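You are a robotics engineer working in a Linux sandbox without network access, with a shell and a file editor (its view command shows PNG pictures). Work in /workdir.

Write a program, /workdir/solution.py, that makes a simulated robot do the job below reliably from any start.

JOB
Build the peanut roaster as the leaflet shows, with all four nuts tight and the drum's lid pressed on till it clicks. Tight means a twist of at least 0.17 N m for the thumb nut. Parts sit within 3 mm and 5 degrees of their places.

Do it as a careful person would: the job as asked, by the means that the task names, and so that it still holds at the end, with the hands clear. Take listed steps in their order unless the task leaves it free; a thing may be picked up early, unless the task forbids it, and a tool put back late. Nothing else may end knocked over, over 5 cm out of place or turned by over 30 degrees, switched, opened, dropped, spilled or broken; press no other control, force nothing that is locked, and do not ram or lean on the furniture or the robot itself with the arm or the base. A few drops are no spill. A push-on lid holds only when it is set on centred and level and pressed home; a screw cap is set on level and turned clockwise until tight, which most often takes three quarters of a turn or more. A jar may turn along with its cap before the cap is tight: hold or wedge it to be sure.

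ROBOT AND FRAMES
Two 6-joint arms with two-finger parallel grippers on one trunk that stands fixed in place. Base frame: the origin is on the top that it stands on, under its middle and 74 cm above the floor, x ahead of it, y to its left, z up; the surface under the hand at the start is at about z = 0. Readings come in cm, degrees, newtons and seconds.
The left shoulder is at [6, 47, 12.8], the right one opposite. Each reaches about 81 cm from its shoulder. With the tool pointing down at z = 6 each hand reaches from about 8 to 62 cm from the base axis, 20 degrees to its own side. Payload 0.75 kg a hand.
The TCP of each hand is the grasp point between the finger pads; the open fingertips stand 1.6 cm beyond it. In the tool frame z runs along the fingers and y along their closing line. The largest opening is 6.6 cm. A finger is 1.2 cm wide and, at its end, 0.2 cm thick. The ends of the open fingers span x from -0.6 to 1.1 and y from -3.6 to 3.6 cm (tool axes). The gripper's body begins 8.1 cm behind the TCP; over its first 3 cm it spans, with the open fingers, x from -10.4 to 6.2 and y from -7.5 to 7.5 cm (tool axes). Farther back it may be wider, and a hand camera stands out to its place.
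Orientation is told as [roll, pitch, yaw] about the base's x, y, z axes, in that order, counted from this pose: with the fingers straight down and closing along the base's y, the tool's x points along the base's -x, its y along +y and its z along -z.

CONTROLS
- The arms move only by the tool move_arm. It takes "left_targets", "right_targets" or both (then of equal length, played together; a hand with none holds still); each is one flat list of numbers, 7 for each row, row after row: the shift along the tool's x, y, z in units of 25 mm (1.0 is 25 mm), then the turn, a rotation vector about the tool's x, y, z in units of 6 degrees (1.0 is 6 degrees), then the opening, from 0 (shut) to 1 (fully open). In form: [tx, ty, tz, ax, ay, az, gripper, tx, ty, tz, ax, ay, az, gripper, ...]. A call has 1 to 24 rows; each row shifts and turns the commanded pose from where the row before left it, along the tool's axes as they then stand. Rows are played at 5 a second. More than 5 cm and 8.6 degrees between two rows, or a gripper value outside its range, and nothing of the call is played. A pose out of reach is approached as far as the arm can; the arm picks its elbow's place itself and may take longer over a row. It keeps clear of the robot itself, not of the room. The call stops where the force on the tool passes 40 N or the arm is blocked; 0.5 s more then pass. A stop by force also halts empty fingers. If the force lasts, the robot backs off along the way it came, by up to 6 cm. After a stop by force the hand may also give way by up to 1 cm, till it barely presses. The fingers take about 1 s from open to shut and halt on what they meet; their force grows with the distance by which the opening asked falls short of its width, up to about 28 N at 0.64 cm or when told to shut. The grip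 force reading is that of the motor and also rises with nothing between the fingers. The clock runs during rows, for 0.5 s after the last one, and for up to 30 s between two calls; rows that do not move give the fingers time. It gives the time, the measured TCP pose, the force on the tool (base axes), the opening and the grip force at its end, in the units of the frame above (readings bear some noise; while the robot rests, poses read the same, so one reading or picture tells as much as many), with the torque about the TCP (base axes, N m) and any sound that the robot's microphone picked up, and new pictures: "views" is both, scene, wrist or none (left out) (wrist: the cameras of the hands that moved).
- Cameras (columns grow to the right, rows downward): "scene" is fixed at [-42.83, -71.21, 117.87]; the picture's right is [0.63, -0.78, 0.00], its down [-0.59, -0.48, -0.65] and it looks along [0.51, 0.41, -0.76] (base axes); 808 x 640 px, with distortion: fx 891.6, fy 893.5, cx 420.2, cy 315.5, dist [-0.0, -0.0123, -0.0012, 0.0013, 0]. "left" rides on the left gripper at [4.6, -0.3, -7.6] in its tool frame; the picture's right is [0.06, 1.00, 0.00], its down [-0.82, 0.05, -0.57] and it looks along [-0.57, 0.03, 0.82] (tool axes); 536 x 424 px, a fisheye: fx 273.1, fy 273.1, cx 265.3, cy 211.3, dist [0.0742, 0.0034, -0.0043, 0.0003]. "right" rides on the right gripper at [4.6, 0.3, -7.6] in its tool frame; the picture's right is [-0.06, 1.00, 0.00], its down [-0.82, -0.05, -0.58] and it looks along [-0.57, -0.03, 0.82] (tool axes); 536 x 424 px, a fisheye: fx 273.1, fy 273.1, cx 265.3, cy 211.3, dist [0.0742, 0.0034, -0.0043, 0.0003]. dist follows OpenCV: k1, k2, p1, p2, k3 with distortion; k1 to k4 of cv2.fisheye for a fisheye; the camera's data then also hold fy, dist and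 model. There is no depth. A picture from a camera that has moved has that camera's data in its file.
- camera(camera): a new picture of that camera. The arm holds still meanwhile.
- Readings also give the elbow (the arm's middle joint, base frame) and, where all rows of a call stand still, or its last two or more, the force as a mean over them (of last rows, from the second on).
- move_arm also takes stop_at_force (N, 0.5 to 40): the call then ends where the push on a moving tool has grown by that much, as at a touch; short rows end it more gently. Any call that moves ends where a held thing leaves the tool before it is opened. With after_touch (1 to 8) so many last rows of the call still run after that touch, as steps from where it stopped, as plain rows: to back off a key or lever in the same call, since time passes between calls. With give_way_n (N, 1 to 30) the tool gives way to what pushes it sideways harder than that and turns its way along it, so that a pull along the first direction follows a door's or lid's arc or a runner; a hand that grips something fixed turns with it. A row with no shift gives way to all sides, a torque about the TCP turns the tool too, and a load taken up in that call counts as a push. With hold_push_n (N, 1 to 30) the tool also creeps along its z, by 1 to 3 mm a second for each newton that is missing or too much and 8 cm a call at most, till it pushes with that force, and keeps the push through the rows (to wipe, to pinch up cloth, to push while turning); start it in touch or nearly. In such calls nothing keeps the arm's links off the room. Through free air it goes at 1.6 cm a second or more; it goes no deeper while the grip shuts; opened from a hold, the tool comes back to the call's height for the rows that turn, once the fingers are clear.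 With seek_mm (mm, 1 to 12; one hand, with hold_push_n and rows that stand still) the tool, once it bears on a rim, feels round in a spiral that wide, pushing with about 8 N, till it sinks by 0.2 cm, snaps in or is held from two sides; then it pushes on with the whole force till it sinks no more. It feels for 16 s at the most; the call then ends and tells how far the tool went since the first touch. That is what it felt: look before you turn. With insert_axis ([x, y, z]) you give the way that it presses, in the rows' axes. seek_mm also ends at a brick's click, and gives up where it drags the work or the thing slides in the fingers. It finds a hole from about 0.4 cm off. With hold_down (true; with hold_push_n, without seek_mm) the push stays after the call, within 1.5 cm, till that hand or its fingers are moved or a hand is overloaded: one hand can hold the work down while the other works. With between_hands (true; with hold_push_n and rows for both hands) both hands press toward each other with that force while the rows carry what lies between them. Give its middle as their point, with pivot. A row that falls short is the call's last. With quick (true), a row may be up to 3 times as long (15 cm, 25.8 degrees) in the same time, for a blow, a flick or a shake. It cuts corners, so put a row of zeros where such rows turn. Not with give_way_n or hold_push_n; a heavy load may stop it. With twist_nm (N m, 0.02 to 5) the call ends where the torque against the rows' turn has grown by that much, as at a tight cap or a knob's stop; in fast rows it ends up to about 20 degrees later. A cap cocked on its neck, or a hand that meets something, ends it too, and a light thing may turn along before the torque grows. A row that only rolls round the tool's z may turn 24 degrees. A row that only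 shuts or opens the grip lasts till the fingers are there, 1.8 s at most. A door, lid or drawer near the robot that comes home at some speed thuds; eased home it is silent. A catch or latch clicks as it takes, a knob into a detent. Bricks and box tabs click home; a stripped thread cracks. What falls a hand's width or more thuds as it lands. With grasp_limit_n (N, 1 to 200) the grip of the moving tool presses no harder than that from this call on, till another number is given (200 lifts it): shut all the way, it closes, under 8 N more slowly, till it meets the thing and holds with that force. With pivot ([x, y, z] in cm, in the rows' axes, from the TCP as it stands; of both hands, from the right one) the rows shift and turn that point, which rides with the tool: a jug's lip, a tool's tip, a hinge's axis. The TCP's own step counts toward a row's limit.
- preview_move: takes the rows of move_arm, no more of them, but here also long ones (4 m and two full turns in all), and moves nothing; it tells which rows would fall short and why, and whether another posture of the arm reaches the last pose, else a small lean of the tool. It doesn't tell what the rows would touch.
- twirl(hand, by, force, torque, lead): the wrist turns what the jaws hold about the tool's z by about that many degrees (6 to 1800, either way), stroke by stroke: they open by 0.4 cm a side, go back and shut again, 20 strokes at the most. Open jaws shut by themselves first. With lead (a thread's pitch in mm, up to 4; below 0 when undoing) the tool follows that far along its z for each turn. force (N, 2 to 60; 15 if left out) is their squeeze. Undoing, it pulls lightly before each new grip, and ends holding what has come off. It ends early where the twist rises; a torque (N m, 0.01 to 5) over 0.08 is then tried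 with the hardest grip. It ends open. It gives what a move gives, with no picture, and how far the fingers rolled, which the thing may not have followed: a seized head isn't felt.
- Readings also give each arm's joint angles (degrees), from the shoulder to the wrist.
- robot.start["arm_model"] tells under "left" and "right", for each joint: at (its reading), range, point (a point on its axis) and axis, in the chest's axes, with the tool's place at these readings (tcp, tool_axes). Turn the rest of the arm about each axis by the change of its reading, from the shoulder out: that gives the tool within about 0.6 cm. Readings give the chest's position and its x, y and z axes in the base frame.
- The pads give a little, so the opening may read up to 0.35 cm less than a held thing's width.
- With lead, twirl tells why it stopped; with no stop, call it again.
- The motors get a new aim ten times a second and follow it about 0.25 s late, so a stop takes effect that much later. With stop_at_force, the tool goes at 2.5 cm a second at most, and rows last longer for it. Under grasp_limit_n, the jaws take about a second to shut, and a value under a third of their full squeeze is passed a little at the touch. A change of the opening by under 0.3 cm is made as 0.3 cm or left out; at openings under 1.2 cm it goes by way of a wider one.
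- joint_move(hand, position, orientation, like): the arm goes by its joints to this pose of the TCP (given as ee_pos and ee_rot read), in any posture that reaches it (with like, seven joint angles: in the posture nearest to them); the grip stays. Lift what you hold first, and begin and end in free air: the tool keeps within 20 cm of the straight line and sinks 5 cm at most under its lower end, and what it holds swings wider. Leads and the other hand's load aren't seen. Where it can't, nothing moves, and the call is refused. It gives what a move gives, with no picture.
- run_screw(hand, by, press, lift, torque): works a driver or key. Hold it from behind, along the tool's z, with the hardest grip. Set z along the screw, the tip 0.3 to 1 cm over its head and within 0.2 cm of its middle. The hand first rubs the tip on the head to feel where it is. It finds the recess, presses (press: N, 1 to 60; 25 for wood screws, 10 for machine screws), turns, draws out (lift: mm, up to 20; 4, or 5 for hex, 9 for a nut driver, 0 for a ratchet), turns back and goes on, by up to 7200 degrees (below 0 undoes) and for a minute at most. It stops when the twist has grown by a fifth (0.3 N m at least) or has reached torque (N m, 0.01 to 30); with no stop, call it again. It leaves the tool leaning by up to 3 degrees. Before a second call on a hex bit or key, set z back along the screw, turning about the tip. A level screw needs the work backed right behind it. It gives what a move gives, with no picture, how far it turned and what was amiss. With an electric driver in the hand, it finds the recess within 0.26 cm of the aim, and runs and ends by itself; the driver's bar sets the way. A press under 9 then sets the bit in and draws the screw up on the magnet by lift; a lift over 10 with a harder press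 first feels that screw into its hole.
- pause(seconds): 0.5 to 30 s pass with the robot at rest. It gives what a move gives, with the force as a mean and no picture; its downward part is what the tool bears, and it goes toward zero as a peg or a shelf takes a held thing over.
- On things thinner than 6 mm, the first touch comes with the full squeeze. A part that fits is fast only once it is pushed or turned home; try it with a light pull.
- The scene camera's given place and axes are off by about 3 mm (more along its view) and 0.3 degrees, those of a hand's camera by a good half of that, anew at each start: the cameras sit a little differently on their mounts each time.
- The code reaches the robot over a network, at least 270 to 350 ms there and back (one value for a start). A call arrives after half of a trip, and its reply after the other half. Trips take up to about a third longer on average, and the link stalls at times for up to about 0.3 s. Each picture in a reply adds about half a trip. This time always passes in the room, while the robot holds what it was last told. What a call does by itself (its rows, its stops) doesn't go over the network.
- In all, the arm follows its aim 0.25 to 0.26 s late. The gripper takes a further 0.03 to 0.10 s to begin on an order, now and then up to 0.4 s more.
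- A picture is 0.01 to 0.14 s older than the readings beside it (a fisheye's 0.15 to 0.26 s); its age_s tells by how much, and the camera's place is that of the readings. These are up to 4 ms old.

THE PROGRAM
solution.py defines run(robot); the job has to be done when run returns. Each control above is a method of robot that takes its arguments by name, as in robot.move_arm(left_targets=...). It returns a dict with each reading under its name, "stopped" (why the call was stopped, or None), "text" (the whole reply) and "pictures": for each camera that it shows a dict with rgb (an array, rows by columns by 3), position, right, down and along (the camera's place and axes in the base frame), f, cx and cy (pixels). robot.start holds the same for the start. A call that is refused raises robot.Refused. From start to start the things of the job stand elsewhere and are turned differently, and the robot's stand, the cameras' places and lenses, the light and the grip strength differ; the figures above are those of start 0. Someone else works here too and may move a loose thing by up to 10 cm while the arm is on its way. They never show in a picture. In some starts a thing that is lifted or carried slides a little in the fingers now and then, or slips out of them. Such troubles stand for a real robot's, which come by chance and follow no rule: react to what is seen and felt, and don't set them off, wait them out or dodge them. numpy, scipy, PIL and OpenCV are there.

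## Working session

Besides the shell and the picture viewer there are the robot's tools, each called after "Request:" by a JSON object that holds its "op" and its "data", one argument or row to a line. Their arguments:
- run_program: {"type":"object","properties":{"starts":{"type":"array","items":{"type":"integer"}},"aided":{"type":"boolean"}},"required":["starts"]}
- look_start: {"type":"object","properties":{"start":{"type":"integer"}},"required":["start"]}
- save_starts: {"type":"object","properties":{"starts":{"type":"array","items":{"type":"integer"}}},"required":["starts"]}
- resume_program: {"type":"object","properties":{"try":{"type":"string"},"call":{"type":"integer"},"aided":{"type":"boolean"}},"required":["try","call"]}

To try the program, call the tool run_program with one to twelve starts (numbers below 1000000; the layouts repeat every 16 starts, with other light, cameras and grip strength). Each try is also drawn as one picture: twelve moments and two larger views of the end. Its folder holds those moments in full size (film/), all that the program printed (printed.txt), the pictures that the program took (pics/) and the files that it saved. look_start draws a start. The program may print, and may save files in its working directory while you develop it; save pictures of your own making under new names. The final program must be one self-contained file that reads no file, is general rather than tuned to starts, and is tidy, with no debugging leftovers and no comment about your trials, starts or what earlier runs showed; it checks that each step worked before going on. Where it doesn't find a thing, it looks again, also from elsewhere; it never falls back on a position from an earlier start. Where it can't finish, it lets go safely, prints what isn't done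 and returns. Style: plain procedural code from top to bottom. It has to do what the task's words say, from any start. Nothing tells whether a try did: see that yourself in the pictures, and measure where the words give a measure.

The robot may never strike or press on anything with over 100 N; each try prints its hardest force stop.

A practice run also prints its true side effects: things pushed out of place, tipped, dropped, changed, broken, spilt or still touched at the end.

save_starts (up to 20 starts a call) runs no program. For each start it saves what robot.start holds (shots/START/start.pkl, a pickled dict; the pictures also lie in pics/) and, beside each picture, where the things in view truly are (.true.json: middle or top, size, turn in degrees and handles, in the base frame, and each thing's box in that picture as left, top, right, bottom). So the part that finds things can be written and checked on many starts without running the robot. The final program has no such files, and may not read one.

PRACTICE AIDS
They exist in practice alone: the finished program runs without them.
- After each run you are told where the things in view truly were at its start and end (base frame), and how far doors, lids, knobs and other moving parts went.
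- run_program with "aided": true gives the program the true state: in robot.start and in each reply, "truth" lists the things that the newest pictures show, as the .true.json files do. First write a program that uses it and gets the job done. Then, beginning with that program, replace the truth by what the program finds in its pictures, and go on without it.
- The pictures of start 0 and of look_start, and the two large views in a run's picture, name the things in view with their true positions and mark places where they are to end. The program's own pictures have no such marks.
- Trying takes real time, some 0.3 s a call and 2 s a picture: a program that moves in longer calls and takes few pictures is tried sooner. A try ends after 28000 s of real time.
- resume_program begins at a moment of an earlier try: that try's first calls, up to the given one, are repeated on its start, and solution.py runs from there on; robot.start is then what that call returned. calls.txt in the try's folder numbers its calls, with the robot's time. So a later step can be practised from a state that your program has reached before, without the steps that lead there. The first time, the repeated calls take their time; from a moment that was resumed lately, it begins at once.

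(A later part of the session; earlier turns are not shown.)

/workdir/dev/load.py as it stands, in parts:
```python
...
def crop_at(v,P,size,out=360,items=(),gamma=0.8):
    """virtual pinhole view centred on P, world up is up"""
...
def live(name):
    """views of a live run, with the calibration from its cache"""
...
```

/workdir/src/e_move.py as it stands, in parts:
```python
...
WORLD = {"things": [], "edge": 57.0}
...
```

```bash
cd /workdir && cat src/j_fit.py dev/x3.py dev/state.py dev/cache.py dev/logwrap.py dev/mock.py dev/mk.sh dev/n.sh dev/calls.py
```

```text
# ---------------------------------------------------------------- feeling parts into their seats
# The big joints stick by several millimetres. So the shoulder alone bears down while the wrist alone searches.

PANELS = ("long", "short")
BEAR = 0.45
HALF_SPANS = {"bar": 4.25, "long": 8.35, "short": 5.35, "bridge": POST_Y}


def offset(hand, target):
    """How the held part lies from the target, by the arm's readings."""
    carried_along()
    return pose_step(inv(target) @ ARMS[hand]["held"]["part"]["pose"])


def tool_for(hand, frame):
    return frame @ inv(ARMS[hand]["held"]["grip"])


def joint_effects(hand, target):
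    """How a degree of each joint shifts and turns the held part, in the target's axes."""
    q, arm = read_joints(hand), ARMS[hand]
    steps = [pose_step(inv(target) @ true_tool(arm["errors"], hand, q + nudge) @ arm["held"]["grip"])
             for nudge in np.vstack([np.zeros(6), 0.1 * np.eye(6)])]
    return 10 * (np.array(steps[1:]) - steps[0]).T


def take_up_slack(hand):
    """Note how far each joint's aim has to lead for it to turn one way or the other."""
    arm, q = ARMS[hand], read_joints(hand)
    arm["usual lead"] = np.array([0.1 * way - droop(hand, q, way * np.ones(6)) for way in (-1, 1)])
    arm["lead"] = arm["usual lead"].copy()
    arm["lead"][1, 1] = np.clip(arm["aim"][1] - q[1], arm["lead"][1, 1], arm["lead"][1, 1] + 0.3)


def slide(hand, target, spot, height):
    """Bear down toward this height over the target, and slide the part to the spot: along, across and turned."""
    arm, q, effects, now = ARMS[hand], read_joints(hand), joint_effects(hand, target), offset(hand, target)
    turn = np.zeros(6)
    if spot is not None:
        turn[3:] = np.clip(np.linalg.solve(effects[[0, 1, 5], 3:], spot - now[[0, 1, 5]]), -3, 3)
    way = np.sign(turn) * (np.abs(turn) > 0.04)
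    sides = (way > 0).astype(int), np.arange(6)
    aim = np.where(way != 0, q + turn + arm["lead"][sides], arm["aim"])
    aim[1] = q[1] + arm["lead"][1, 1] + (height - now[2] - effects[2] @ turn) / effects[2, 1]
    drive({hand: [aim]}, 0.13 if spot is not None else 0.2)
    check_grip(hand)
    after = read_joints(hand)
    lead = arm["aim"] - after + 0.15 * way * ((after - q) * way < 0.04)
    usual = arm["usual lead"][sides]
    arm["lead"][sides] = np.where(way != 0, np.clip(lead, usual - 1.2, usual + 1.2), arm["lead"][sides])
    note("  slide", spot, height, "->", offset(hand, target), "F", ROBOT["reply"][hand + "_ft_force"], "aim-q", arm["aim"] - after, "dq", after - q, tru(hand))
    return offset(hand, target)[2]


def touch_down(hand, target, entry):
    """Lower the part till it bears on the rim of its seat or sinks in; gives its height."""
    take_up_slack(hand)
    height = slide(hand, target, None, entry - BEAR)
    for _ in range(4):
        if height < entry + 0.12:
            break
        ARMS[hand]["lead"][1, 1] += 0.15
        height = slide(hand, target, None, entry - BEAR)
    return height


def search(hand, target, entry, top):
    """Sweep the part to and fro on the rim; tells whether it sank."""
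    side = 1 if offset(hand, target)[1] > 0 else -1
    for number, along in enumerate((0, 0.1, -0.1, 0.03, 0.2, -0.2)):
        for across in (0.25 * side, -0.25 * side):
            height = slide(hand, target, np.array([along, across, 0]), entry - BEAR - 0.04 * number)
            if height < top - 0.17:
                return True
        side = -side
    return False


def end_heights(hand, target):
    part = ARMS[hand]["held"]["part"]
    half = HALF_SPANS.get(part["kind"], 0)
    return apply(inv(target) @ part["pose"], [[half, 0, 0], [-half, 0, 0]])[:, 2]


def swing_in(hand, target, ends):
    """With one end in its seat, swing the other over its own."""
    low = 1 if ends[0] < ends[1] else -1
    half, height = HALF_SPANS[ARMS[hand]["held"]["part"]["kind"]], offset(hand, target)[2]
    for across in (0.1, -0.1, 0.1):
        slide(hand, target, np.array([0.12 * low, across, -low * np.degrees(across / half)]), height - 0.3)


def push_home(hand, target):
    """Take a part that has entered down to its seat; tells whether it got there."""
    height = offset(hand, target)[2]
    for _ in range(7):
        goal = max(height - 1.6, -0.4)
        move(hand, line(hand, tool_now(hand), tool_for(hand, shift(z=goal) @ target)), 0.5)
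        check_grip(hand)
        before, height = height, offset(hand, target)[2]
        note("  home", offset(hand, target), ROBOT["reply"][hand + "_ft_force"], tru(hand))
        if height < 0.15 or height > before - 0.15:
            break
    return height < 0.25


def approach(hand, plan, seat):
    """Bring the held part over its seat, with the other hand watching; gives its target and whether it is watched."""
    part, target = ARMS[hand]["held"]["part"], plan["target"]
    kind = part["kind"]
    clear = ENTRY[kind] + (3.0 if kind in PANELS else 1.4)
    hover = joints_to(hand, tool_for(hand, shift(z=clear) @ target))
    above = lifted(hand, hover, 2.5)
    make_way(hand, [hover, above])
    ways = [hover, above, lifted(hand, hover, 7), joints_to(hand, tool_for(hand, target))]
    watched = post_watcher(hand, part, shift(z=ENTRY[kind] + HOVER) @ target, ways)
    travel(hand, above)
    for _ in range(3):
        move(hand, [lifted(hand, hover, 1.5), hover], 1.0)
        learn_lag(hand, 0.6)
        note("q", read_joints(hand))
        target = observe(hand, seat, watched)
        hover = joints_to(hand, tool_for(hand, shift(z=clear) @ target))
        miss = offset(hand, target)
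        if norm(miss[:2]) < 0.6 and norm(miss[3:]) < 3:
            break
    return target, watched


def feel_in(hand, seat, target, watched):
    """Work the held part from above its seat into it; gives the target, or None where it did not go in."""
    kind = ARMS[hand]["held"]["part"]["kind"]
    entry, start = ENTRY[kind], target @ shift(y=0.5 * (kind in PANELS))
    over = [tool_for(hand, shift(z=entry + rise) @ start) for rise in (2.8 if kind in PANELS else 1.4, 0.55)]
    move(hand, [joints_to(hand, shift(z=1.2) @ over[0]), joints_to(hand, over[0])] + line(hand, *over), 0.6)
    note("  near", offset(hand, target), ARMS[hand]["aim"] - read_joints(hand))
    top = touch_down(hand, target, entry)
    if top > entry + 0.4:
        return None
    if top > entry - 0.22 and not search(hand, target, entry, top):
        return None
    for _ in range(4 * (kind in HALF_SPANS)):
        target = observe(hand, seat, watched)
        ends = end_heights(hand, target)
        note("ENDS", ends)
        if ends.max() < entry - 0.2 or ends.min() < entry - 1.3:
            break
        swing_in(hand, target, ends)
    if kind in HALF_SPANS and ends.max() > entry - 0.2:
        return None
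    return target


def settle(hand, part, seat, target):
    kind = part["kind"]
    part["pose"] = target
    views = [look(hand), look(other_hand(hand))]
    register(views, [(SHAPES[kind], target)])
    target = nearest_target(kind, seat_now(kind, seat, views), target); part["pose"] = target
    fit = refit(views, part, (0.3, 0.3, 0.3, 3, 3, 3))
    note("RESULT", kind, fit["score"], pose_step(inv(target) @ fit["pose"]))
    part.update(pose=fit["pose"], seat=inv(base()["pose"]) @ fit["pose"], meant=nearest_target(kind, seat, inv(base()["pose"]) @ fit["pose"]))


def insert(part, plan, seat):
    hand, kind = plan["hand"], part["kind"]
    target, watched = approach(hand, plan, seat)
    target = feel_in(hand, seat, target, watched)
    if target is None or (kind != "nut" and not push_home(hand, target)):
        note("FAILED", kind); rise(hand, ENTRY[kind] + 3 - offset(hand, plan["target"])[2]); return False
    if kind == "nut":
        checkpoint(("nut", hand, target))
        nut_test(hand, part, target)
        return True
    let_go(hand, plan["release"])
    settle(hand, part, seat, target)
    return True


def nut_test(hand, part, target):
    for h in (0.6, 0.3):
        slide(hand, target, None, offset(hand, target)[2] - 0.4)
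    observe(hand, inv(base()["pose"]) @ target, True)
    for i in range(3):
        r = call("twirl", hand=hand, by=360, lead=1.0, torque=0.3)
        note("twirl", pose_step(inv(target) @ tool_now(hand))[:3], read_joints(hand), r["text"].split("chest axes")[1][60:], tru(hand, part))
        look(hand); look(other_hand(hand))
    raise Trouble("end")


def run(robot):
    tag = begin(robot)
    order = seats_in_order()
    for kind, seat in order[9:11] + order[13:]:
        targets = targets_for(kind, base()["pose"] @ seat)
        part, plan = easiest(kind, targets)
        if not plan.get("final"): note("skip", kind); continue
        note("PICK", kind, plan["hand"], part["pose"][:3, 3], plan["cost"])
        pick(part, plan)
        plan = plan_for(part, targets)
        if not insert(part, plan, seat) and not insert(part, plan, seat): return


def tru(hand, p=None):
    p = p or ARMS[hand]["held"]["part"]
    ts = [t for t in ROBOT["reply"].get("truth") or [] if norm(np.array(t["centre"]) - apply(p["pose"], SHAPES[p["kind"]]["middle"])) < 1.2 and "base" not in t["name"]]
    return (ts[0]["foot_top_z"], ts[0]["tilt"], ts[0]["yaw"]) if ts else ""


def state_key():
    import hashlib
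    r = ROBOT["reply"]
    return "/workdir/cache/st_%s.pkl" % hashlib.md5(repr([r["time"], r["left_ee_pos"], r["right_ee_pos"]]).encode()).hexdigest()[:12]


def checkpoint(tag):
    import pickle
    call("pause", seconds=0.5)
    arms = {h: {k: v for k, v in ARMS[h].items() if k != "optics"} for h in HANDS}
    lens = {h: {k: v for k, v in ARMS[h]["optics"]["lens"].items() if k != "rgb"} for h in HANDS}
    pickle.dump((WORLD, arms, TABLE_HUES, lens, tag), open(state_key(), "wb"))
    note("CHECKPOINT", tag)


def begin(robot):
    """-> tag of the checkpoint resumed from, or None"""
    import pickle
    if robot.start["time"] > 0.2:
        ROBOT.update(link=robot, reply=robot.start)
        w, arms, hues, lens, tag = pickle.load(open(state_key(), "rb"))
        WORLD.update(w); TABLE_HUES.update(hues); ARMS.update(arms)
        for h in HANDS: ARMS[h]["optics"] = make_view(dict(lens[h], rgb=np.zeros((424, 536, 3), np.uint8)))
        return tag
    connect(robot)
    cached_survey()


def cached_survey():
    import pickle, os, hashlib
    s = ROBOT["reply"]
    key = hashlib.md5(repr([list(s["pictures"][c]["position"]) for c in ("scene", "left", "right")] + [s["pictures"]["scene"]["f"]]).encode()).hexdigest()[:10]
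    f = "/workdir/cache/%s.pkl" % key
    if os.path.exists(f):
        w, arms, hues = pickle.load(open(f, "rb"))
        WORLD.update(w); TABLE_HUES.update(hues)
        for h in HANDS: ARMS[h].update(arms[h])
        drive({hand: [PARK * SIGNS[hand]] for hand in HANDS})
    else:
        survey()
        data = (WORLD, {h: {k: ARMS[h][k] for k in ("mount", "errors")} for h in HANDS}, TABLE_HUES)
        pickle.dump(data, open("survey.pkl", "wb"))
        try: pickle.dump(data, open(f, "wb"))
        except Exception as e: print("no cache", e)
    print(key, " ".join("%s%.2f" % (t["kind"][:3], t.get("merit", 0)) for t in WORLD["things"]))


# ---- development log
import pickle, time, traceback
DEVLOG = {"calls": [], "notes": []}
class Logged:
    def __init__(self, robot):
        self.robot, self.start, self.Refused = robot, robot.start, robot.Refused
        DEVLOG["start"] = self.strip(robot.start)
    def strip(self, r):
        return dict(r, pictures={c: {k: v for k, v in p.items() if k != "rgb"} for c, p in (r.get("pictures") or {}).items()})
    def __getattr__(self, name):
        def f(**kw):
            try:
                r = getattr(self.robot, name)(**kw)
            except self.Refused as e:
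                DEVLOG["calls"].append((name, kw, {"refused": str(e)})); note("REFUSED", name, str(e)[:300]); raise
            DEVLOG["calls"].append((name, kw, self.strip(r)))
            if r.get("stopped"): note("STOPPED", name, r["stopped"])
            return r
        return f
def note(*words):
    np.set_printoptions(suppress=True, linewidth=250, precision=2)
    line = "[%d %.0fs] " % (len(DEVLOG["calls"]), ROBOT["reply"]["time"]) + " ".join(("%.2f" % w) if isinstance(w, float) else str(w) for w in words)
    DEVLOG["notes"].append(line)
    with open("notes.txt", "a") as f: f.write(line + "\n")
real_run = run
def run(robot):
    t0 = time.time()
    try:
        real_run(Logged(robot))
    except Exception:
        print(traceback.format_exc()[-1500:])
    finally:
        pickle.dump(DEVLOG, open("log.pkl", "wb")); print("real %.0f cpu %.0f" % (time.time() - t0, time.process_time()))
"""Runs solution.py on an ideal robot with stubbed vision, to catch slips in the code: mock.py <start with cached survey>"""
import sys,pickle,os,time,traceback,numpy as np
st=int(sys.argv[1]);os.makedirs('/tmp/mock',exist_ok=True);os.chdir('/tmp/mock')
if os.path.exists('notes.txt'): os.remove('notes.txt')
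G={};exec(compile(open('/workdir/solution.py').read(),'solution.py','exec'),G);globals().update({k:v for k,v in G.items() if k[:2]!='__'})
start=pickle.load(open(f'/workdir/shots/{st}/start.pkl','rb'))
class Mock:
    class Refused(Exception): pass
    def __init__(s):
        s.start=start;s.T={h:read_tool(start,h) for h in HANDS};s.w={h:6.6 for h in HANDS};s.t=0
    def reply(s,dt):
        s.t+=dt;r=dict(start,time=s.t,stopped=None,text='chest axes',pictures={},truth=[])
        for h in HANDS:
            q=joints_for(h,s.T[h]);q=q+droop(h,q,ARMS[h]['way']);T=tool_at(h,q)
            r[h+'_ee_pos']=T[:3,3].tolist();r[h+'_ee_rot']=Rotation.from_matrix(T[:3,:3]@DOWN).as_euler('xyz',degrees=True).tolist();r[h+'_grip_width']=s.w[h]
        s.last=r;return r
    def move_arm(s,**k):
        for h in HANDS:
            if h+'_targets' in k:
                rows=np.array(k[h+'_targets']).reshape(-1,7);assert 1<=len(rows)<=24
                for row in rows:
                    d=row[:6]*ROW_UNITS
                    assert norm(d[:3])<=5 and (norm(d[3:])<=8.6 or (norm(d[:5])<1e-6 and abs(d[5])<=24)) and 0<=row[6]<=1,row
                    s.T[h]=s.T[h]@step_pose(d);w=row[6]*6.6
                    if w<0.1:
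                        f=sys._getframe()
                        while f and 'grasp' not in f.f_locals: f=f.f_back
                        w=(ARMS[h]['held']['width'] if ARMS[h]['held'] else f.f_locals['grasp']['width'] if f else 2.4)-0.05
                    s.w[h]=w
        return s.reply(len(rows)/5+.8)
    def joint_move(s,hand,position,orientation,like=None):
        s.T[hand]=pose(position,Rotation.from_euler('xyz',orientation,degrees=True).as_matrix()@DOWN);return s.reply(1)
    def pause(s,seconds): return s.reply(seconds)
    def twirl(s,**k): return s.reply(10)
    def camera(s,camera):
        p=dict(start['pictures'][camera])
        if camera!='scene':
            C=read_tool(s.last,camera)@ARMS[camera]['told mount'];p.update(position=C[:3,3],right=C[:3,0],down=C[:3,1],along=C[:3,2])
        return {'pictures':{camera:p}}
real_fit=G['fit_shape']
def fake_fit(views,shape,frame,doubt,blockers=(),spreads=(1,),prior=None,axes=np.eye(3)):
    r=real_fit(views,shape,frame,doubt,blockers,(1,),prior,axes);return dict(r,pose=frame if prior is None else prior,score=0.75)
G['fit_shape']=fake_fit;G['slide_jointly']=lambda views,maps,shape,frame,*a,**k:(0.5,frame);G['colour_fit']=lambda *a:0.8
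if len(sys.argv)>2: exec(open(sys.argv[2]).read())
G['run'](Mock())
#!/bin/sh
cd /workdir; dev/build.sh src/[a-y]_*.py dev/cache.py dev/state.py "$@" dev/logwrap.py
#!/bin/sh
# compact notes
grep -v -E '  cam | base |  off' /workdir/runs/$1/notes.txt | sed -E 's/ +/ /g; s/\[ /[/g; s/ \]/]/g; s/ aim-q.* dq/ dq/' | cut -c1-${2:-200}
import pickle,sys,numpy as np,re
np.set_printoptions(suppress=True,linewidth=220,precision=2)
L=pickle.load(open(f'/workdir/runs/{sys.argv[1]}/log.pkl','rb'));a,b=int(sys.argv[2]),int(sys.argv[3]);key=sys.argv[4] if len(sys.argv)>4 else None
for i,(n,kw,r) in enumerate(L['calls']):
    if a<=i+1<=b:
        hs=[h for h in('left','right') if h+'_targets' in kw or kw.get('hand')==h]
        extra=[l for l in r.get('text','').split('\n') if not re.match(r'(left|right)_|time|chest|(left|right) joints allow',l)]
        print(i+1,n,r.get('time'),{k:(v if 'targets' not in k else len(v)//7) for k,v in kw.items() if k!='views'},extra if n!='camera' else '',r.get('refused',''))
        for h in hs:
            if h+'_ee_pos' in r: print('    ',h,r[h+'_ee_pos'],r[h+'_ee_rot'],'F',r[h+'_ft_force'],'T',r[h+'_ft_torque'],'w',r[h+'_grip_width'],r[h+'_finger_force'],r[h+'_joint angles'])
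        if key and n!='camera':
            for t in r.get('truth') or []:
                if key in t['name']: print('      ',{k:v for k,v in t.items() if k not in('size','box')})
```

```bash
cd /workdir
for s in 0 1 4; do echo == $s; dev/n.sh 012_start$s 230 | tail -22; done; cat dev/load.py | head -100
```

```text
== 0
[48 90s] shut nut 2.25 28.00
[53 102s] q [-52.71 31.24 65.62 0.25 80.97 -22.34]
[55 102s] held nut 0.53 355 grip change [0.02 0.01 0.2 0.12 1.43 0.]
[56 108s] near [0.12 0.16 1.85 -0.27 -0.26 0.39] [-0.18 0.21 -0.06 -0.37 -0.1 -0.02]
[57 110s] slide None 0.80 -> [0.02 0.21 0.92 0.72 0.3 0.43] F [-2.6, 2.3, 1.5] dq [-0.21 0.98 0.12 0.45 -0.05 -0.32] ([8.2, 9.7], 1, 25.0)
[58 111s] CHECKPOINT ('nut', 'left', array([[0.96, 0.27, 0. , 36.59],
 [-0.27, 0.96, -0. , 6.58],
 [-0. , -0. , 1. , 6.95],
 [0. , 0. , 0. , 1.]]))
[59 112s] slide None 0.52 -> [0.03 0.1 0.81 0.74 0.4 0.33] F [-1.5, 1.8, 3.7] dq [-0.08 0.28 -0.25 -0.04 0.06 0.03] ([8.1, 9.6], 1, 25.0)
[60 114s] slide None 0.41 -> [0.01 0.06 0.3 0.97 0.85 0.23] F [-1.5, 2.2, 0.2] dq [-0.01 0.65 -0.13 -0.11 -0.02 0.11] ([7.6, 9.1], 0, 28.0)
[62 114s] held nut 0.47 346 grip change [0.02 -0.02 -0.23 0.07 1.04 -0.]
[63 192s] twirl [-0.1 -0.06 1.25] [-53.26 33.37 69.2 1.12 76.25 107.39] s rolled: 360.0
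strokes: 8 ([7.5, 9.0], 0, 97.0)
[66 192s] STOPPED twirl the twist at the wrist rose to the torque asked for
[66 210s] twirl [0.14 0.05 1.23] [-52.91 33.76 68.55 0.93 76.61 135.78] s rolled: 55.0
strokes: 2
stopped: the twist at the wrist rose to the torque asked for ([7.5, 9.0], 0, 62.0)
[69 210s] STOPPED twirl the grip shut on nothing
[69 252s] twirl [0.77 0.36 0.55] [-51.91 34.95 67.79 0.07 76.5 61.68] s rolled: 0.0
strokes: 0
stopped: the grip shut on nothing 
== 1
[87 157s] slide [0.03 -0.25 0.] 0.68 -> [-0.05 -0.23 1.07 -0.19 0.28 -0.25] F [-1.3, 1.5, 0.7] dq [-0.03 0.03 -0.03 0.34 -0.25 -0.03] 
[88 159s] slide [0.03 0.25 0.] 0.68 -> [0.09 0.19 1.07 0.86 -0.06 0.39] F [-0.6, 1.3, 0.2] dq [0.02 0.01 -0. 0.98 0.61 -0.88] 
[89 161s] slide [0.2 0.25 0.] 0.64 -> [0.31 0.19 0.98 0.83 -0.67 0.09] F [1.4, -2.1, 1.2] dq [0. 0.02 0.16 0.47 -0.59 0.16] 
[90 162s] CHECKPOINT ('nut', 'left', array([[1. , -0.01, -0. , 36.07],
 [0.01, 1. , 0. , 11.7],
 [-0. , 0. , 1. , 6.97],
 [0. , 0. , 0. , 1.]]))
[91 163s] slide None 0.57 -> [0.31 0.19 0.97 0.83 -0.67 0.09] F [0.3, -1.1, 0.1] dq [0. 0. 0. 0. 0. 0.] 
[92 164s] slide None 0.57 -> [0.31 0.19 0.97 0.83 -0.67 0.09] F [0.8, 0.2, 0.4] dq [0. 0. 0. 0. 0. 0.] 
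[94 164s] held nut 0.50 313 grip change [-0.06 0.02 0.01 -0.04 -0.8 0.]
[95 164s] STOPPED twirl the grip shut on nothing
[95 194s] twirl [1.09 0.21 3.19] [-49.11 23.32 82.02 2.36 73. 31.83] s rolled: 190.0
strokes: 2
stopped: the grip shut on nothing 
[98 194s] STOPPED twirl the jaws are shut, and hold nothing
[98 197s] twirl [1.09 0.21 3.19] [-49.07 23.36 81.96 2.27 73.08 31.89] s rolled: 0.0
strokes: 0
stopped: the jaws are shut, and hold nothing 
[101 197s] STOPPED twirl the jaws are shut, and hold nothing
[101 201s] twirl [1.09 0.21 3.19] [-49.07 23.36 81.96 2.27 73.08 31.89] s rolled: 0.0
strokes: 0
stopped: the jaws are shut, and hold nothing 
== 4
[13 28s] near [0.02 -0.01 2.45 0.22 0. 0.08] [-0.08 -0.01 0.21 0.45 -0.16 -0.06]
[14 30s] slide None 1.55 -> [0.01 -0.08 1.68 -0.37 0.28 0.12] F [0.9, 2.0, 0.9] dq [0. 0.64 0.15 -0.05 -0.12 -0.09] ([7.8, 13.9], 0, -87.0)
[16 30s] held bridge 0.56 2702 grip change [0.09 0.03 0.01 0.04 -1.56 0.15]
[16 30s] ENDS [1.59 1.66]
[17 34s] home [-0.08 -0.06 0.03 -0.05 -0.07 -0.05] [-1.0, -1.0, 1.6] ([6.2, 12.3], 1, -87.0)
[21 37s] RESULT bridge 0.58 [-0.07 -0.08 -0. 0.35 0.08 0.25]
[21 37s] PICK bridge right [48.51 -38.15 1.01] 0.39
[23 42s] look bridge merit 0.95 0.58 moved [-0.01 0.03 0.07 0.16 -0.02 0.27]
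[25 47s] reach bridge [0.01 0.11 -0.19 -0.06 -0.33 -0.09] [0.7, 0.3, 1.0]
[26 48s] shut bridge 1.33 33.50
[30 57s] q [56. 23.91 75.84 -2.07 79.66 54.97]
[32 57s] held bridge 0.63 1608 grip change [0.07 -0.06 -0.02 -0.09 0.5 0.7]
[33 62s] near [-0.21 0.07 2.64 -0.07 0.09 0.04] [0.16 0.14 0.41 0.16 -0.22 -0.11]
[34 64s] slide None 1.55 -> [0.03 0.11 1.49 0.91 -0.74 0.1] F [-1.2, -1.5, -0.9] dq [0.17 1.18 0.37 0.06 -0.26 0.1] ([7.6, 13.7], 1, -87.0)
[36 64s] held bridge 0.61 1583 grip change [-0.02 0.05 -0.04 0.07 0.01 -0.02]
[36 64s] ENDS [1.61 1.46]
[37 68s] home [-0.11 -0.1 0.1 0.22 -0.09 0.16] [0.3, -0.3, 2.1] ([6.2, 12.3], 0, -87.0)
[41 71s] RESULT bridge 0.57 [-0.02 -0.06 0.05 0.17 -0.2 0.02]
[41 71s] PICK nut left [18.27 25.09 -0.1] 0.57
[43 76s] look nut merit 0.79 0.52 moved [0.09 -0.02 -0.07 -0.32 0.57 -0.1]
[45 80s] reach nut [0.07 0.05 -0.12 0.29 -0.25 0.03] [0.8, -1.0, 2.9]
[46 82s] shut nut 0.00 23.80
exec(open('/workdir/dev/off.py').read())
exec(open('/workdir/src/e_move.py').read())
def load_run(name):
    """-> log, list of (call number, camera, picture, reply before)"""
    d=f'/workdir/runs/{name}'
    L=pickle.load(open(d+'/log.pkl','rb'))
    files={c:sorted(glob.glob(f'{d}/pics/*_{c}.png'),key=lambda f:int(os.path.basename(f).split('_')[0])) for c in ('left','right','scene')}
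    def rgb(n,c):
        f=files[c].pop(0)
        return cv2.imread(f)[:,:,::-1].copy()
    for c,p in L['start']['pictures'].items(): p['rgb']=rgb(0,c)
    out=[];last=L['start']
    for i,(nm,kw,r) in enumerate(L['calls']):
        if 'time' in r: last=r
        for c,p in (r.get('pictures') or {}).items():
            p['rgb']=rgb(i+1,c);out.append((i+1,c,p,last,r))
    return L,out
class Fake:
    def __init__(s,start): s.start=start
def survey_views(name):
    L,P=load_run(name);connect(Fake(L['start']));V=[]
    for n,c,p,last,r in P:
        ROBOT['reply']=last;V.append(dict(view_from(None if c=='scene' else c,p),n=n,truth=r.get('truth')))
    return L,V
DEBUG=True
def truth_pose(t):
    return t
KINDS={'roaster base':'base','ash pan':'pan','grate bar':'bar','long side panel':'long','short end panel':'short','red bridge':'bridge','brass bearing':'bearing','roasting drum':'drum','thumb nut':'nut'}
def truth_pose(t):
    k=KINDS[t['name']];yaw=t['yaw']+(90 if k in('bridge','bearing') else 0)
    return k,pose(t['centre'])@spin(z=yaw)@shift(*-SHAPES[k]['middle'])
def calibrated(st):
    L,V=survey_views(f'007_start{st}');B,A,C=pickle.load(open(f'/tmp/cal/{st}.pkl','rb'))
    for h in HANDS: ARMS[h]['mount'],ARMS[h]['errors']=A[h]
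    V[-1]['camera']=C
    for v in V: aim_view(v)
    return B,V
def ortho(V,z,x,y,k=8,frame=np.eye(4),best=None):
    Y,X=np.meshgrid(np.arange(y[1],y[0],-1/k),np.arange(x[1],x[0],-1/k));P=apply(frame,np.stack([X,Y,0*Y+z],-1));ims=[];ws=[]
    for v in V:
        if not v['hand']: continue
        px=pixels_of(v,P).astype(np.float32);m=np.zeros((424,536),np.uint8)
        for s,f in v['robot']: m|=silhouette(v,s,f)
        m=cv2.dilate(m,np.ones((9,9),np.uint8))
        ok=in_picture(v,px,8)&(cv2.remap(m,px,None,cv2.INTER_NEAREST)==0)
        im=cv2.remap(v['lens']['rgb'],px,None,cv2.INTER_CUBIC).astype(np.float32)
        d=v['camera'][:3,3]-P;w=(d[...,2]/norm(d,axis=-1)**2)**6*ok
        ims.append(im);ws.append(w)
    ims=np.array(ims);ws=np.array(ws)
    return ((ims*ws[...,None]).sum(0)/(ws.sum(0)[...,None]+1e-30)).astype(np.uint8)
def grid(im,x,y,k,step=5):
    im=np.ascontiguousarray(im)
    for a in range(int(np.ceil(x[0]/step))*step,int(x[1]),step):
        r=int((x[1]-a)*k);cv2.line(im,(0,r),(8,r),(255,255,0));cv2.putText(im,str(a),(10,r+4),0,0.35,(255,255,0))
    for a in range(int(np.ceil(y[0]/step))*step,int(y[1]),step):
        c=int((y[1]-a)*k);cv2.line(im,(c,0),(c,8),(255,255,0));cv2.putText(im,str(a),(c-8,20),0,0.35,(255,255,0))
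    return im
def crop_at(v,P,size,out=360,items=(),gamma=0.8):
    """virtual pinhole view centred on P, world up is up"""
    eye=v['camera'][:3,3];f=unit(P-eye);r=unit(np.cross(f,UP));d=np.cross(f,r);dist=norm(P-eye)
    a=(np.arange(out)-out/2+.5)*size/out;U,W=np.meshgrid(a,a)
    px=pixels_of(v,P+U[...,None]*r+W[...,None]*d).astype(np.float32)
    im=cv2.remap((255*(v['lens']['rgb']/255.)**gamma).astype(np.uint8),px,None,cv2.INTER_CUBIC)
    for s,T,col in items:
        X=apply(T,s['points'][visible_edges(v,s,T)])-eye
        for p in np.c_[X@r,X@d]/(X@f)[:,None]*dist*out/size+out/2-.5: cv2.circle(im,(int(p[0]*16),int(p[1]*16)),12,col,-1,cv2.LINE_AA,4)
    return im
def seeing(V,P,n=4):
    c=[v for v in V if v['hand'] and in_picture(v,pixels_of(v,P[None]),30)[0] and unhidden(v,P[None],[])[0]]
    return sorted(c,key=lambda v:norm(v['camera'][:3,3]-P))[:n]
COL={'rack':(0,255,0),'cradle':(0,255,0),'leaflet':(0,255,0),'base':(0,255,0),'long':(255,255,0),'short':(0,255,255),'bar':(255,0,255),'drum':(255,0,0)}
def show(V,W,P,size,n=3,out=360):
    P=np.array(P,float);it=[(SHAPES[t['kind']],t['pose'],COL.get(t['kind'],(255,255,255))) for t in W if norm(t['pose'][:3,3]-P)<size]
    return [crop_at(v,P,size,out,it) for v in seeing(V,P,n)]
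def world(st): return pickle.load(open(f'/tmp/cal/w{st}.pkl','rb'))
def live(name):
    """views of a live run, with the calibration from its cache"""
    import hashlib
    L,P=load_run(name);connect(Fake(L['start']));s=L['start']
    key=hashlib.md5(repr([list(s["pictures"][c]["position"]) for c in ("scene","left","right")]+[s["pictures"]["scene"]["f"]]).encode()).hexdigest()[:10]
    w,arms,hues=pickle.load(open('/workdir/cache/%s.pkl'%key,'rb'));WORLD.update(w);TABLE_HUES.update(hues)
    for h in HANDS: ARMS[h].update(arms[h])
    V={}
    for n,c,p,last,r in P:
        ROBOT['reply']=last;V[n]=dict(view_from(None if c=='scene' else c,p),n=n,truth=r.get('truth'))
    return L,V
def tipcrop(V,n,hand,size=7,out=420,items=()):
    v=V[n];T=true_tool(ARMS[hand]['errors'],hand,v['postures'][hand][0]);im=crop_at(v,apply(T,[0.2,0,1]),size,out,items)
    cv2.putText(im,str(n),(5,20),0,0.6,(255,255,0),2);return im
```

```bash
cd /workdir && python dev/calls.py 012_start4 42 50 nut | cut -c1-330; python - <<'E'
import pickle
L=pickle.load(open('/workdir/runs/012_start4/log.pkl','rb'))
for i in (42,):
    print([ (t['name'],t['centre'],t.get('tilt'),t.get('size')) for t in L['calls'][i][2].get('truth')])
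E
```

```text
42 move_arm 76.2 {'left_targets': 10} [] 
     left [18.35, 25.1, 8.82] [2.1, -1.9, -31.7] F [-0.5, -0.9, 2.0] T [0.1, 0.01, -0.03] w 6.6 0.0 [62.8, -13.6, 0.0, 132.7, -3.2, 60.4, 32.6]
       {'name': 'thumb nut', 'centre': [34.1, 50.5, 0.8], 'yaw': -9.0, 'tilt': 0, 'foot_top_z': [0.0, 1.5]}
43 camera None {'camera': 'left'}  
44 move_arm 78.7 {'left_targets': 4} [] 
     left [18.33, 25.35, 4.9] [2.0, -0.6, -31.4] F [0.9, 0.0, 2.8] T [0.09, 0.08, 0.04] w 4.59 0.1 [61.9, -8.5, 0.0, 136.6, -2.5, 52.4, 32.0]
       {'name': 'thumb nut', 'centre': [34.1, 50.5, 0.8], 'yaw': -9.0, 'tilt': 0, 'foot_top_z': [0.0, 1.5]}
45 move_arm 80.4 {'left_targets': 4} [] 
     left [18.29, 25.46, 1.89] [1.9, -0.7, -31.5] F [0.8, -1.0, 2.9] T [0.12, 0.07, 0.02] w 4.59 0.0 [61.9, -4.1, 0.0, 139.3, -2.8, 45.2, 32.4]
       {'name': 'thumb nut', 'centre': [34.1, 50.5, 0.8], 'yaw': -9.0, 'tilt': 0, 'foot_top_z': [0.0, 1.5]}
46 move_arm 82.0 {'left_targets': 1} [] 
     left [18.35, 25.51, 1.72] [2.1, -0.6, -31.4] F [1.4, -2.0, 1.4] T [0.1, 0.11, 0.02] w 0.0 23.8 [61.8, -3.7, 0.0, 139.4, -3.0, 44.9, 32.5]
       {'name': 'thumb nut', 'centre': [34.1, 50.5, 0.8], 'yaw': -9.0, 'tilt': 0, 'foot_top_z': [0.0, 1.5]}
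47 move_arm 83.7 {'left_targets': 1} [] 
     left [18.8, 26.25, 1.74] [3.2, 0.1, -31.9] F [2.6, 10.0, 14.8] T [0.15, 0.3, -0.18] w 3.72 0.2 [60.6, -3.8, 0.0, 139.4, -3.8, 46.1, 31.4]
       {'name': 'thumb nut', 'centre': [34.1, 50.5, 0.8], 'yaw': -9.0, 'tilt': 0, 'foot_top_z': [0.0, 1.5]}
48 move_arm 85.6 {'left_targets': 5} [] 
     left [18.9, 26.0, 8.13] [2.1, -0.8, -32.4] F [0.7, -0.4, -2.8] T [-0.11, -0.04, -0.04] w 3.91 0.0 [60.3, -13.3, 0.0, 133.9, -2.6, 59.7, 29.2]
       {'name': 'thumb nut', 'centre': [34.1, 50.5, 0.8], 'yaw': -9.0, 'tilt': 0, 'foot_top_z': [0.0, 1.5]}
[('roaster base', [32.2, 0.3, 4.1], 0, [21.0, 15.0, 8.2]), ('ash pan', [35.2, 38.8, 2.0], 0, [14.5, 8.8, 2.0]), ('grate bar', [26.5, -40.2, 2.0], 0, [10.0, 0.8, 2.0]), ('grate bar', [19.0, -23.6, 1.6], 12, [10.0, 0.8, 2.0]), ('grate bar', [47.9, -47.2, 1.0], 0, [10.0, 0.8, 2.0]), ('grate bar', [18.2, -13.5, 1.0], 0, [10.0, 0.8, 2.0]), ('long side panel', [42.0, -17.4, 3.6], 1, [16.7, 0.3, 5.1]), ('short end panel', [43.0, -25.0, 3.6], 1, [10.7, 0.3, 5.1]), ('red bridge', [31.6, 9.0, 9.2], 0, [2.0, 13.6, 6.0]), ('brass bearing', [18.9, 37.4, 1.4], 0, [2.2, 3.2, 2.8]), ('long side panel', [42.0, -21.2, 3.6], 1, [16.7, 0.3, 5.1]), ('short end panel', [43.0, -28.8, 3.6], 1, [10.7, 0.3, 5.1]), ('red bridge', [32.8, -8.4, 9.2], 0, [2.0, 13.6, 6.0]), ('brass bearing', [35.2, 22.0, 2.4], 0, [2.2, 3.2, 2.8]), ('roasting drum', [46.5, 31.9, 7.6], 0, [27.4, 8.6, 12.4]), ('thumb nut', [34.1, 50.5, 0.8], 0, [2.4, 2.4, 1.5])]
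```

```bash
cd /workdir && dev/n.sh 012_start1 230 | sed -n 28,60p; python dev/calls.py 012_start1 68 76 nut | cut -c1-330
```

```text
[47 86s] reach nut [-0.14 0.04 -0.22 0.05 -0.25 -0.27] [0.3, -1.0, 2.4]
[49 89s] reach nut [0.04 -0.09 0.09 0.28 -0.06 0.15] [-1.5, 0.4, 4.4]
[50 91s] shut nut 2.13 24.20
[55 104s] q [-48.93 21.98 80.86 -0.91 76.19 -38.62]
[57 104s] held nut 0.51 320 grip change [-0.09 0.01 0.17 -0.09 1.14 0.]
[58 109s] near [0.01 0.03 1.83 -0.11 0.02 0.16] [-0.19 0.66 0.17 0.23 -0.18 -0.07]
[59 110s] slide None 0.80 -> [-0.04 0.13 1.1 0.38 0.43 0.16] F [-1.3, 1.3, 0.7] dq [0.03 0.64 0.43 -0.01 -0.42 0.03] 
[60 112s] slide [0. 0.25 0.] 0.80 -> [-0.09 0.23 1.11 0.7 0.46 -0.03] F [1.2, -0.1, -0.4] dq [-0.05 -0.02 0.01 0.18 0.28 0.1] 
[61 114s] slide [0. -0.25 0.] 0.80 -> [-0.02 -0.31 1.08 -0.75 0.38 -0.18] F [0.1, -0.1, 0.0] dq [0.04 0.04 0.02 -0.88 -1.25 0.41] 
[62 115s] slide [0.1 -0.25 0.] 0.76 -> [0.11 -0.29 1.06 -0.74 -0.04 -0.18] F [-0.3, 0.5, -0.1] dq [-0.01 -0.05 0.12 0.34 -0.32 -0.1] 
[63 117s] slide [0.1 0.25 0.] 0.76 -> [0.18 0.27 1.08 0.76 -0.17 0.37] F [-1.5, 1.8, -0.1] dq [-0. 0.03 -0.1 1.1 1.16 -0.83] 
[64 118s] slide [-0.1 0.25 0.] 0.72 -> [-0.12 0.15 1.09 0.5 0.51 -0.14] F [-0.3, -0.3, -0.1] dq [-0.05 -0.03 0.01 -0.73 0.23 0.65] 
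[65 120s] slide [-0.1 -0.25 0.] 0.72 -> [-0.06 -0.15 1.08 -0.25 0.36 -0.06] F [-2.0, 2.8, -0.7] dq [-0. 0.04 -0.03 -0.37 -0.68 0.01] 
[66 121s] slide [0.03 -0.25 0.] 0.68 -> [0.05 -0.31 1.09 -0.72 0.06 -0.08] F [-1.3, 0.3, -0.1] dq [0.01 -0.05 0.07 -0.06 -0.58 0.04] 
[67 123s] slide [0.03 0.25 0.] 0.68 -> [0.13 0.14 1.08 0.47 -0.1 -0.04] F [0.6, -0.3, 0.6] dq [0.01 0.04 -0.06 0.91 0.85 -0.26] 
[68 124s] slide [0.2 0.25 0.] 0.64 -> [0.22 0.31 1.04 0.94 -0.31 -0.03] F [0.8, -0.5, 0.4] dq [0. 0.07 -0.01 0.47 0.18 -0.13] 
[69 126s] slide [0.2 -0.25 0.] 0.64 -> [0.11 -0.07 1. -0.12 0.02 0.24] F [-1.9, 2.4, -0.4] dq [0.03 -0.01 0.09 -0.95 -0.69 0.01] 
[70 128s] slide [-0.2 -0.25 0.] 0.60 -> [-0.32 -0.2 0.97 -0.39 1.12 -0.46] F [-1.1, 1.2, 0.2] dq [-0.02 0.05 -0.04 -1.08 0.46 0.97] 
[71 130s] slide [-0.2 0.25 0.] 0.60 -> [-0.32 0.05 0.97 0.21 1.08 0.05] F [0.8, -0.8, 0.0] dq [-0. -0.05 0.08 0.43 0.41 -0.63] 
[71 130s] FAILED nut
[76 141s] q [-49.35 20.89 81.92 -0.24 75.09 -38.67]
[78 141s] held nut 0.51 324 grip change [0.06 -0.01 -0.03 -0.15 0.42 0.]
[79 145s] near [0.01 -0.06 2.11 -0.32 -0.32 -0.13] [-0.06 0.78 -0.09 0.1 0.13 0.05]
[80 147s] slide None 0.80 -> [-0.07 0.06 1.16 0.55 0.42 -0.12] F [-0.8, 2.4, -1.0] dq [0.02 1.03 0.22 -0.02 -0.12 0.01] 
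[81 148s] slide [0. 0.25 0.] 0.80 -> [-0.07 0.33 1.15 1.26 0.36 0.2] F [-2.6, 2.2, -0.6] dq [-0.03 -0.01 0.03 0.51 0.5 -0.47] 
[82 150s] slide [0. -0.25 0.] 0.80 -> [0.09 -0.41 1.11 -0.67 -0.03 -0.17] F [0.6, -0.2, 1.3] dq [0.02 0.03 0.05 -0.96 -1.83 0.62] 
[83 151s] slide [0.1 -0.25 0.] 0.76 -> [0.14 -0.37 1.11 -0.59 -0.15 -0.17] F [-1.3, 1.1, 1.0] dq [0. -0. 0.01 0.15 -0.02 -0.04] 
[84 153s] slide [0.1 0.25 0.] 0.76 -> [0.07 0.41 1.1 1.39 0.03 0.01] F [-1.3, 1.1, -1.5] dq [0.02 -0.02 0.06 1.16 1.62 -0.44] 
[85 154s] slide [-0.1 0.25 0.] 0.72 -> [-0.14 0.23 1.09 0.98 0.53 0.09] F [-0.1, 0.3, -0.1] dq [-0.04 0.01 -0.02 -0.67 0.01 0.05] 
[86 156s] slide [-0.1 -0.25 0.] 0.72 -> [-0.2 -0.2 1.08 -0.21 0.69 -0.15] F [-2.5, 1.2, 0.1] dq [0.03 -0.03 0.06 -0.92 -0.86 0.5] 
[87 157s] slide [0.03 -0.25 0.] 0.68 -> [-0.05 -0.23 1.07 -0.19 0.28 -0.25] F [-1.3, 1.5, 0.7] dq [-0.03 0.03 -0.03 0.34 -0.25 -0.03] 
[88 159s] slide [0.03 0.25 0.] 0.68 -> [0.09 0.19 1.07 0.86 -0.06 0.39] F [-0.6, 1.3, 0.2] dq [0.02 0.01 -0. 0.98 0.61 -0.88] 
[89 161s] slide [0.2 0.25 0.] 0.64 -> [0.31 0.19 0.98 0.83 -0.67 0.09] F [1.4, -2.1, 1.2] dq [0. 0.02 0.16 0.47 -0.59 0.16] 
68 move_arm 124.2 {'left_targets': 2} [] 
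     left [36.32, 12.15, 9.99] [-0.1, -1.0, -10.1] F [0.8, -0.5, 0.4] T [-0.13, -0.01, -0.01] w 2.13 24.0 [49.2, 22.6, 0.0, 83.3, -0.5, 73.2, 39.2]
       {'name': 'thumb nut', 'centre': [19.4, 45.2, 0.8], 'yaw': -115.0, 'tilt': 0, 'foot_top_z': [0.0, 1.5]}
69 move_arm 126.2 {'left_targets': 6} [] 
     left [36.23, 11.81, 9.96] [-1.2, -0.9, -9.8] F [-1.9, 2.4, -0.4] T [0.11, 0.04, -0.03] w 2.13 24.2 [49.2, 22.7, 0.0, 83.3, 0.4, 72.6, 39.2]
       {'name': 'thumb nut', 'centre': [19.4, 45.2, 0.8], 'yaw': -115.0, 'tilt': 0, 'foot_top_z': [0.0, 1.5]}
70 move_arm 127.9 {'left_targets': 4} [] 
     left [35.85, 11.67, 9.94] [-1.7, 0.1, -10.5] F [-1.1, 1.2, 0.2] T [-0.04, -0.13, 0.02] w 2.13 23.7 [49.2, 22.7, 0.0, 83.3, 1.4, 73.0, 38.2]
       {'name': 'thumb nut', 'centre': [19.4, 45.2, 0.8], 'yaw': -115.0, 'tilt': 0, 'foot_top_z': [0.0, 1.5]}
71 move_arm 129.5 {'left_targets': 4} [] 
     left [35.84, 11.9, 9.93] [-1.1, 0.2, -10.0] F [0.8, -0.8, 0.0] T [-0.05, 0.01, -0.01] w 2.13 24.1 [49.2, 22.7, 0.0, 83.3, 1.0, 73.5, 38.9]
       {'name': 'thumb nut', 'centre': [19.4, 45.2, 0.8], 'yaw': -115.0, 'tilt': 0, 'foot_top_z': [0.0, 1.5]}
72 move_arm 131.3 {'left_targets': 5} [] 
     left [35.92, 11.92, 13.96] [-1.7, -0.9, -10.1] F [1.3, -0.7, -2.5] T [-0.09, -0.11, -0.01] w 2.13 24.0 [49.2, 20.1, 0.0, 79.5, 0.8, 78.6, 38.9]
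       {'name': 'thumb nut', 'centre': [19.4, 45.2, 0.8], 'yaw': -115.0, 'tilt': 0, 'foot_top_z': [0.0, 1.5]}
73 move_arm 134.6 {'right_targets': 12} [] 
     right [33.39, -42.18, 23.77] [0.6, -0.9, 9.7] F [3.2, 0.2, 1.5] T [0.07, -0.12, -0.02] w 6.61 0.0 [9.6, -15.9, 0.0, 105.0, 0.6, 90.0, -0.2]
       {'name': 'thumb nut', 'centre': [19.4, 45.2, 0.8], 'yaw': -115.0, 'tilt': 0, 'foot_top_z': [0.0, 1.5]}
74 move_arm 138.1 {'right_targets': 12} [] 
     right [35.69, -1.35, 18.31] [45.3, -32.2, 34.3] F [-3.2, -3.7, 0.3] T [-0.06, 0.01, 0.1] w 6.61 0.1 [43.3, 17.7, 0.0, 90.5, 57.1, 49.9, -34.9]
       {'name': 'thumb nut', 'centre': [19.4, 45.2, 0.8], 'yaw': -115.0, 'tilt': 0, 'foot_top_z': [0.0, 1.5]}
75 move_arm 139.1 {'left_targets': 1} [] 
     left [36.13, 11.87, 14.46] [-1.6, -1.4, -10.3] F [-2.1, 2.8, -2.6] T [-0.14, -0.02, 0.04] w 2.13 23.8 [49.2, 20.1, 0.0, 78.5, 0.4, 79.3, 38.8]
       {'name': 'thumb nut', 'centre': [19.4, 45.2, 0.8], 'yaw': -115.0, 'tilt': 0, 'foot_top_z': [0.0, 1.5]}
76 move_arm 140.8 {'left_targets': 4} [] 
     left [36.07, 11.86, 12.1] [-1.5, -1.5, -10.6] F [-0.1, -1.5, 1.1] T [0.09, 0.07, 0.02] w 2.13 23.9 [49.3, 20.9, 0.0, 81.9, 0.3, 75.1, 38.6]
       {'name': 'thumb nut', 'centre': [19.4, 45.2, 0.8], 'yaw': -115.0, 'tilt': 0, 'foot_top_z': [0.0, 1.5]}
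```

```bash
cd /workdir && ls runs/012_start4 runs/012_start4/pics | head -40; python - <<'E'
import json,glob
for f in sorted(glob.glob('/workdir/shots/4/pics/*.true.json')):
    d=json.load(open(f))
    d=d if isinstance(d,list) else d.get('things',d)
    print(f,[(t['name'],t['centre'],t.get('tilt')) for t in d if 'nut' in t['name'] or 'lid' in t['name']])
E
cat > /tmp/v.py <<'E'
exec(open('/workdir/dev/load.py').read())
L,V=live('012_start4')
print([(t['kind'],t['pose'][:3,3].round(2)) for t in WORLD['things'] if t['kind'] in('nut','lid','bearing')])
v=V[43]
im=cv2.resize(v['lens']['rgb'],None,fx=1.5,fy=1.5)
c=crop_at(v,np.array([18.3,25.1,0.8]),9,636)
cv2.imwrite('/workdir/viz/a.png',np.hstack([im,c])[:,:,::-1])
E
python /tmp/v.py
```

```text
runs/012_start4:
calls.txt
film
film.png
log.pkl
notes.txt
pics
printed.txt
solution.py

runs/012_start4/pics:
000_left.json
000_left.png
000_right.json
000_right.png
000_scene.json
000_scene.png
004_right.json
004_right.png
014_right.json
014_right.png
015_left.json
015_left.png
019_right.json
019_right.png
020_left.json
020_left.png
025_right.json
025_right.png
026_left.json
026_left.png
029_right.json
029_right.png
039_right.json
039_right.png
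040_left.json
040_left.png
044_right.json
044_right.png
045_left.json
/workdir/shots/4/pics/000_left.true.json [('thumb nut', [34.1, 50.5, 0.8], 0)]
/workdir/shots/4/pics/000_right.true.json [('thumb nut', [34.1, 50.5, 0.8], 0)]
/workdir/shots/4/pics/000_scene.true.json [('thumb nut', [34.1, 50.5, 0.8], 0)]Traceback (most recent call last):
  File "/tmp/v.py", line 2, in <module>
    L,V=live('012_start4')
        ~~~~^^^^^^^^^^^^^^
  File "<string>", line 81, in live
NameError: name 'TABLE_HUES' is not defined
```

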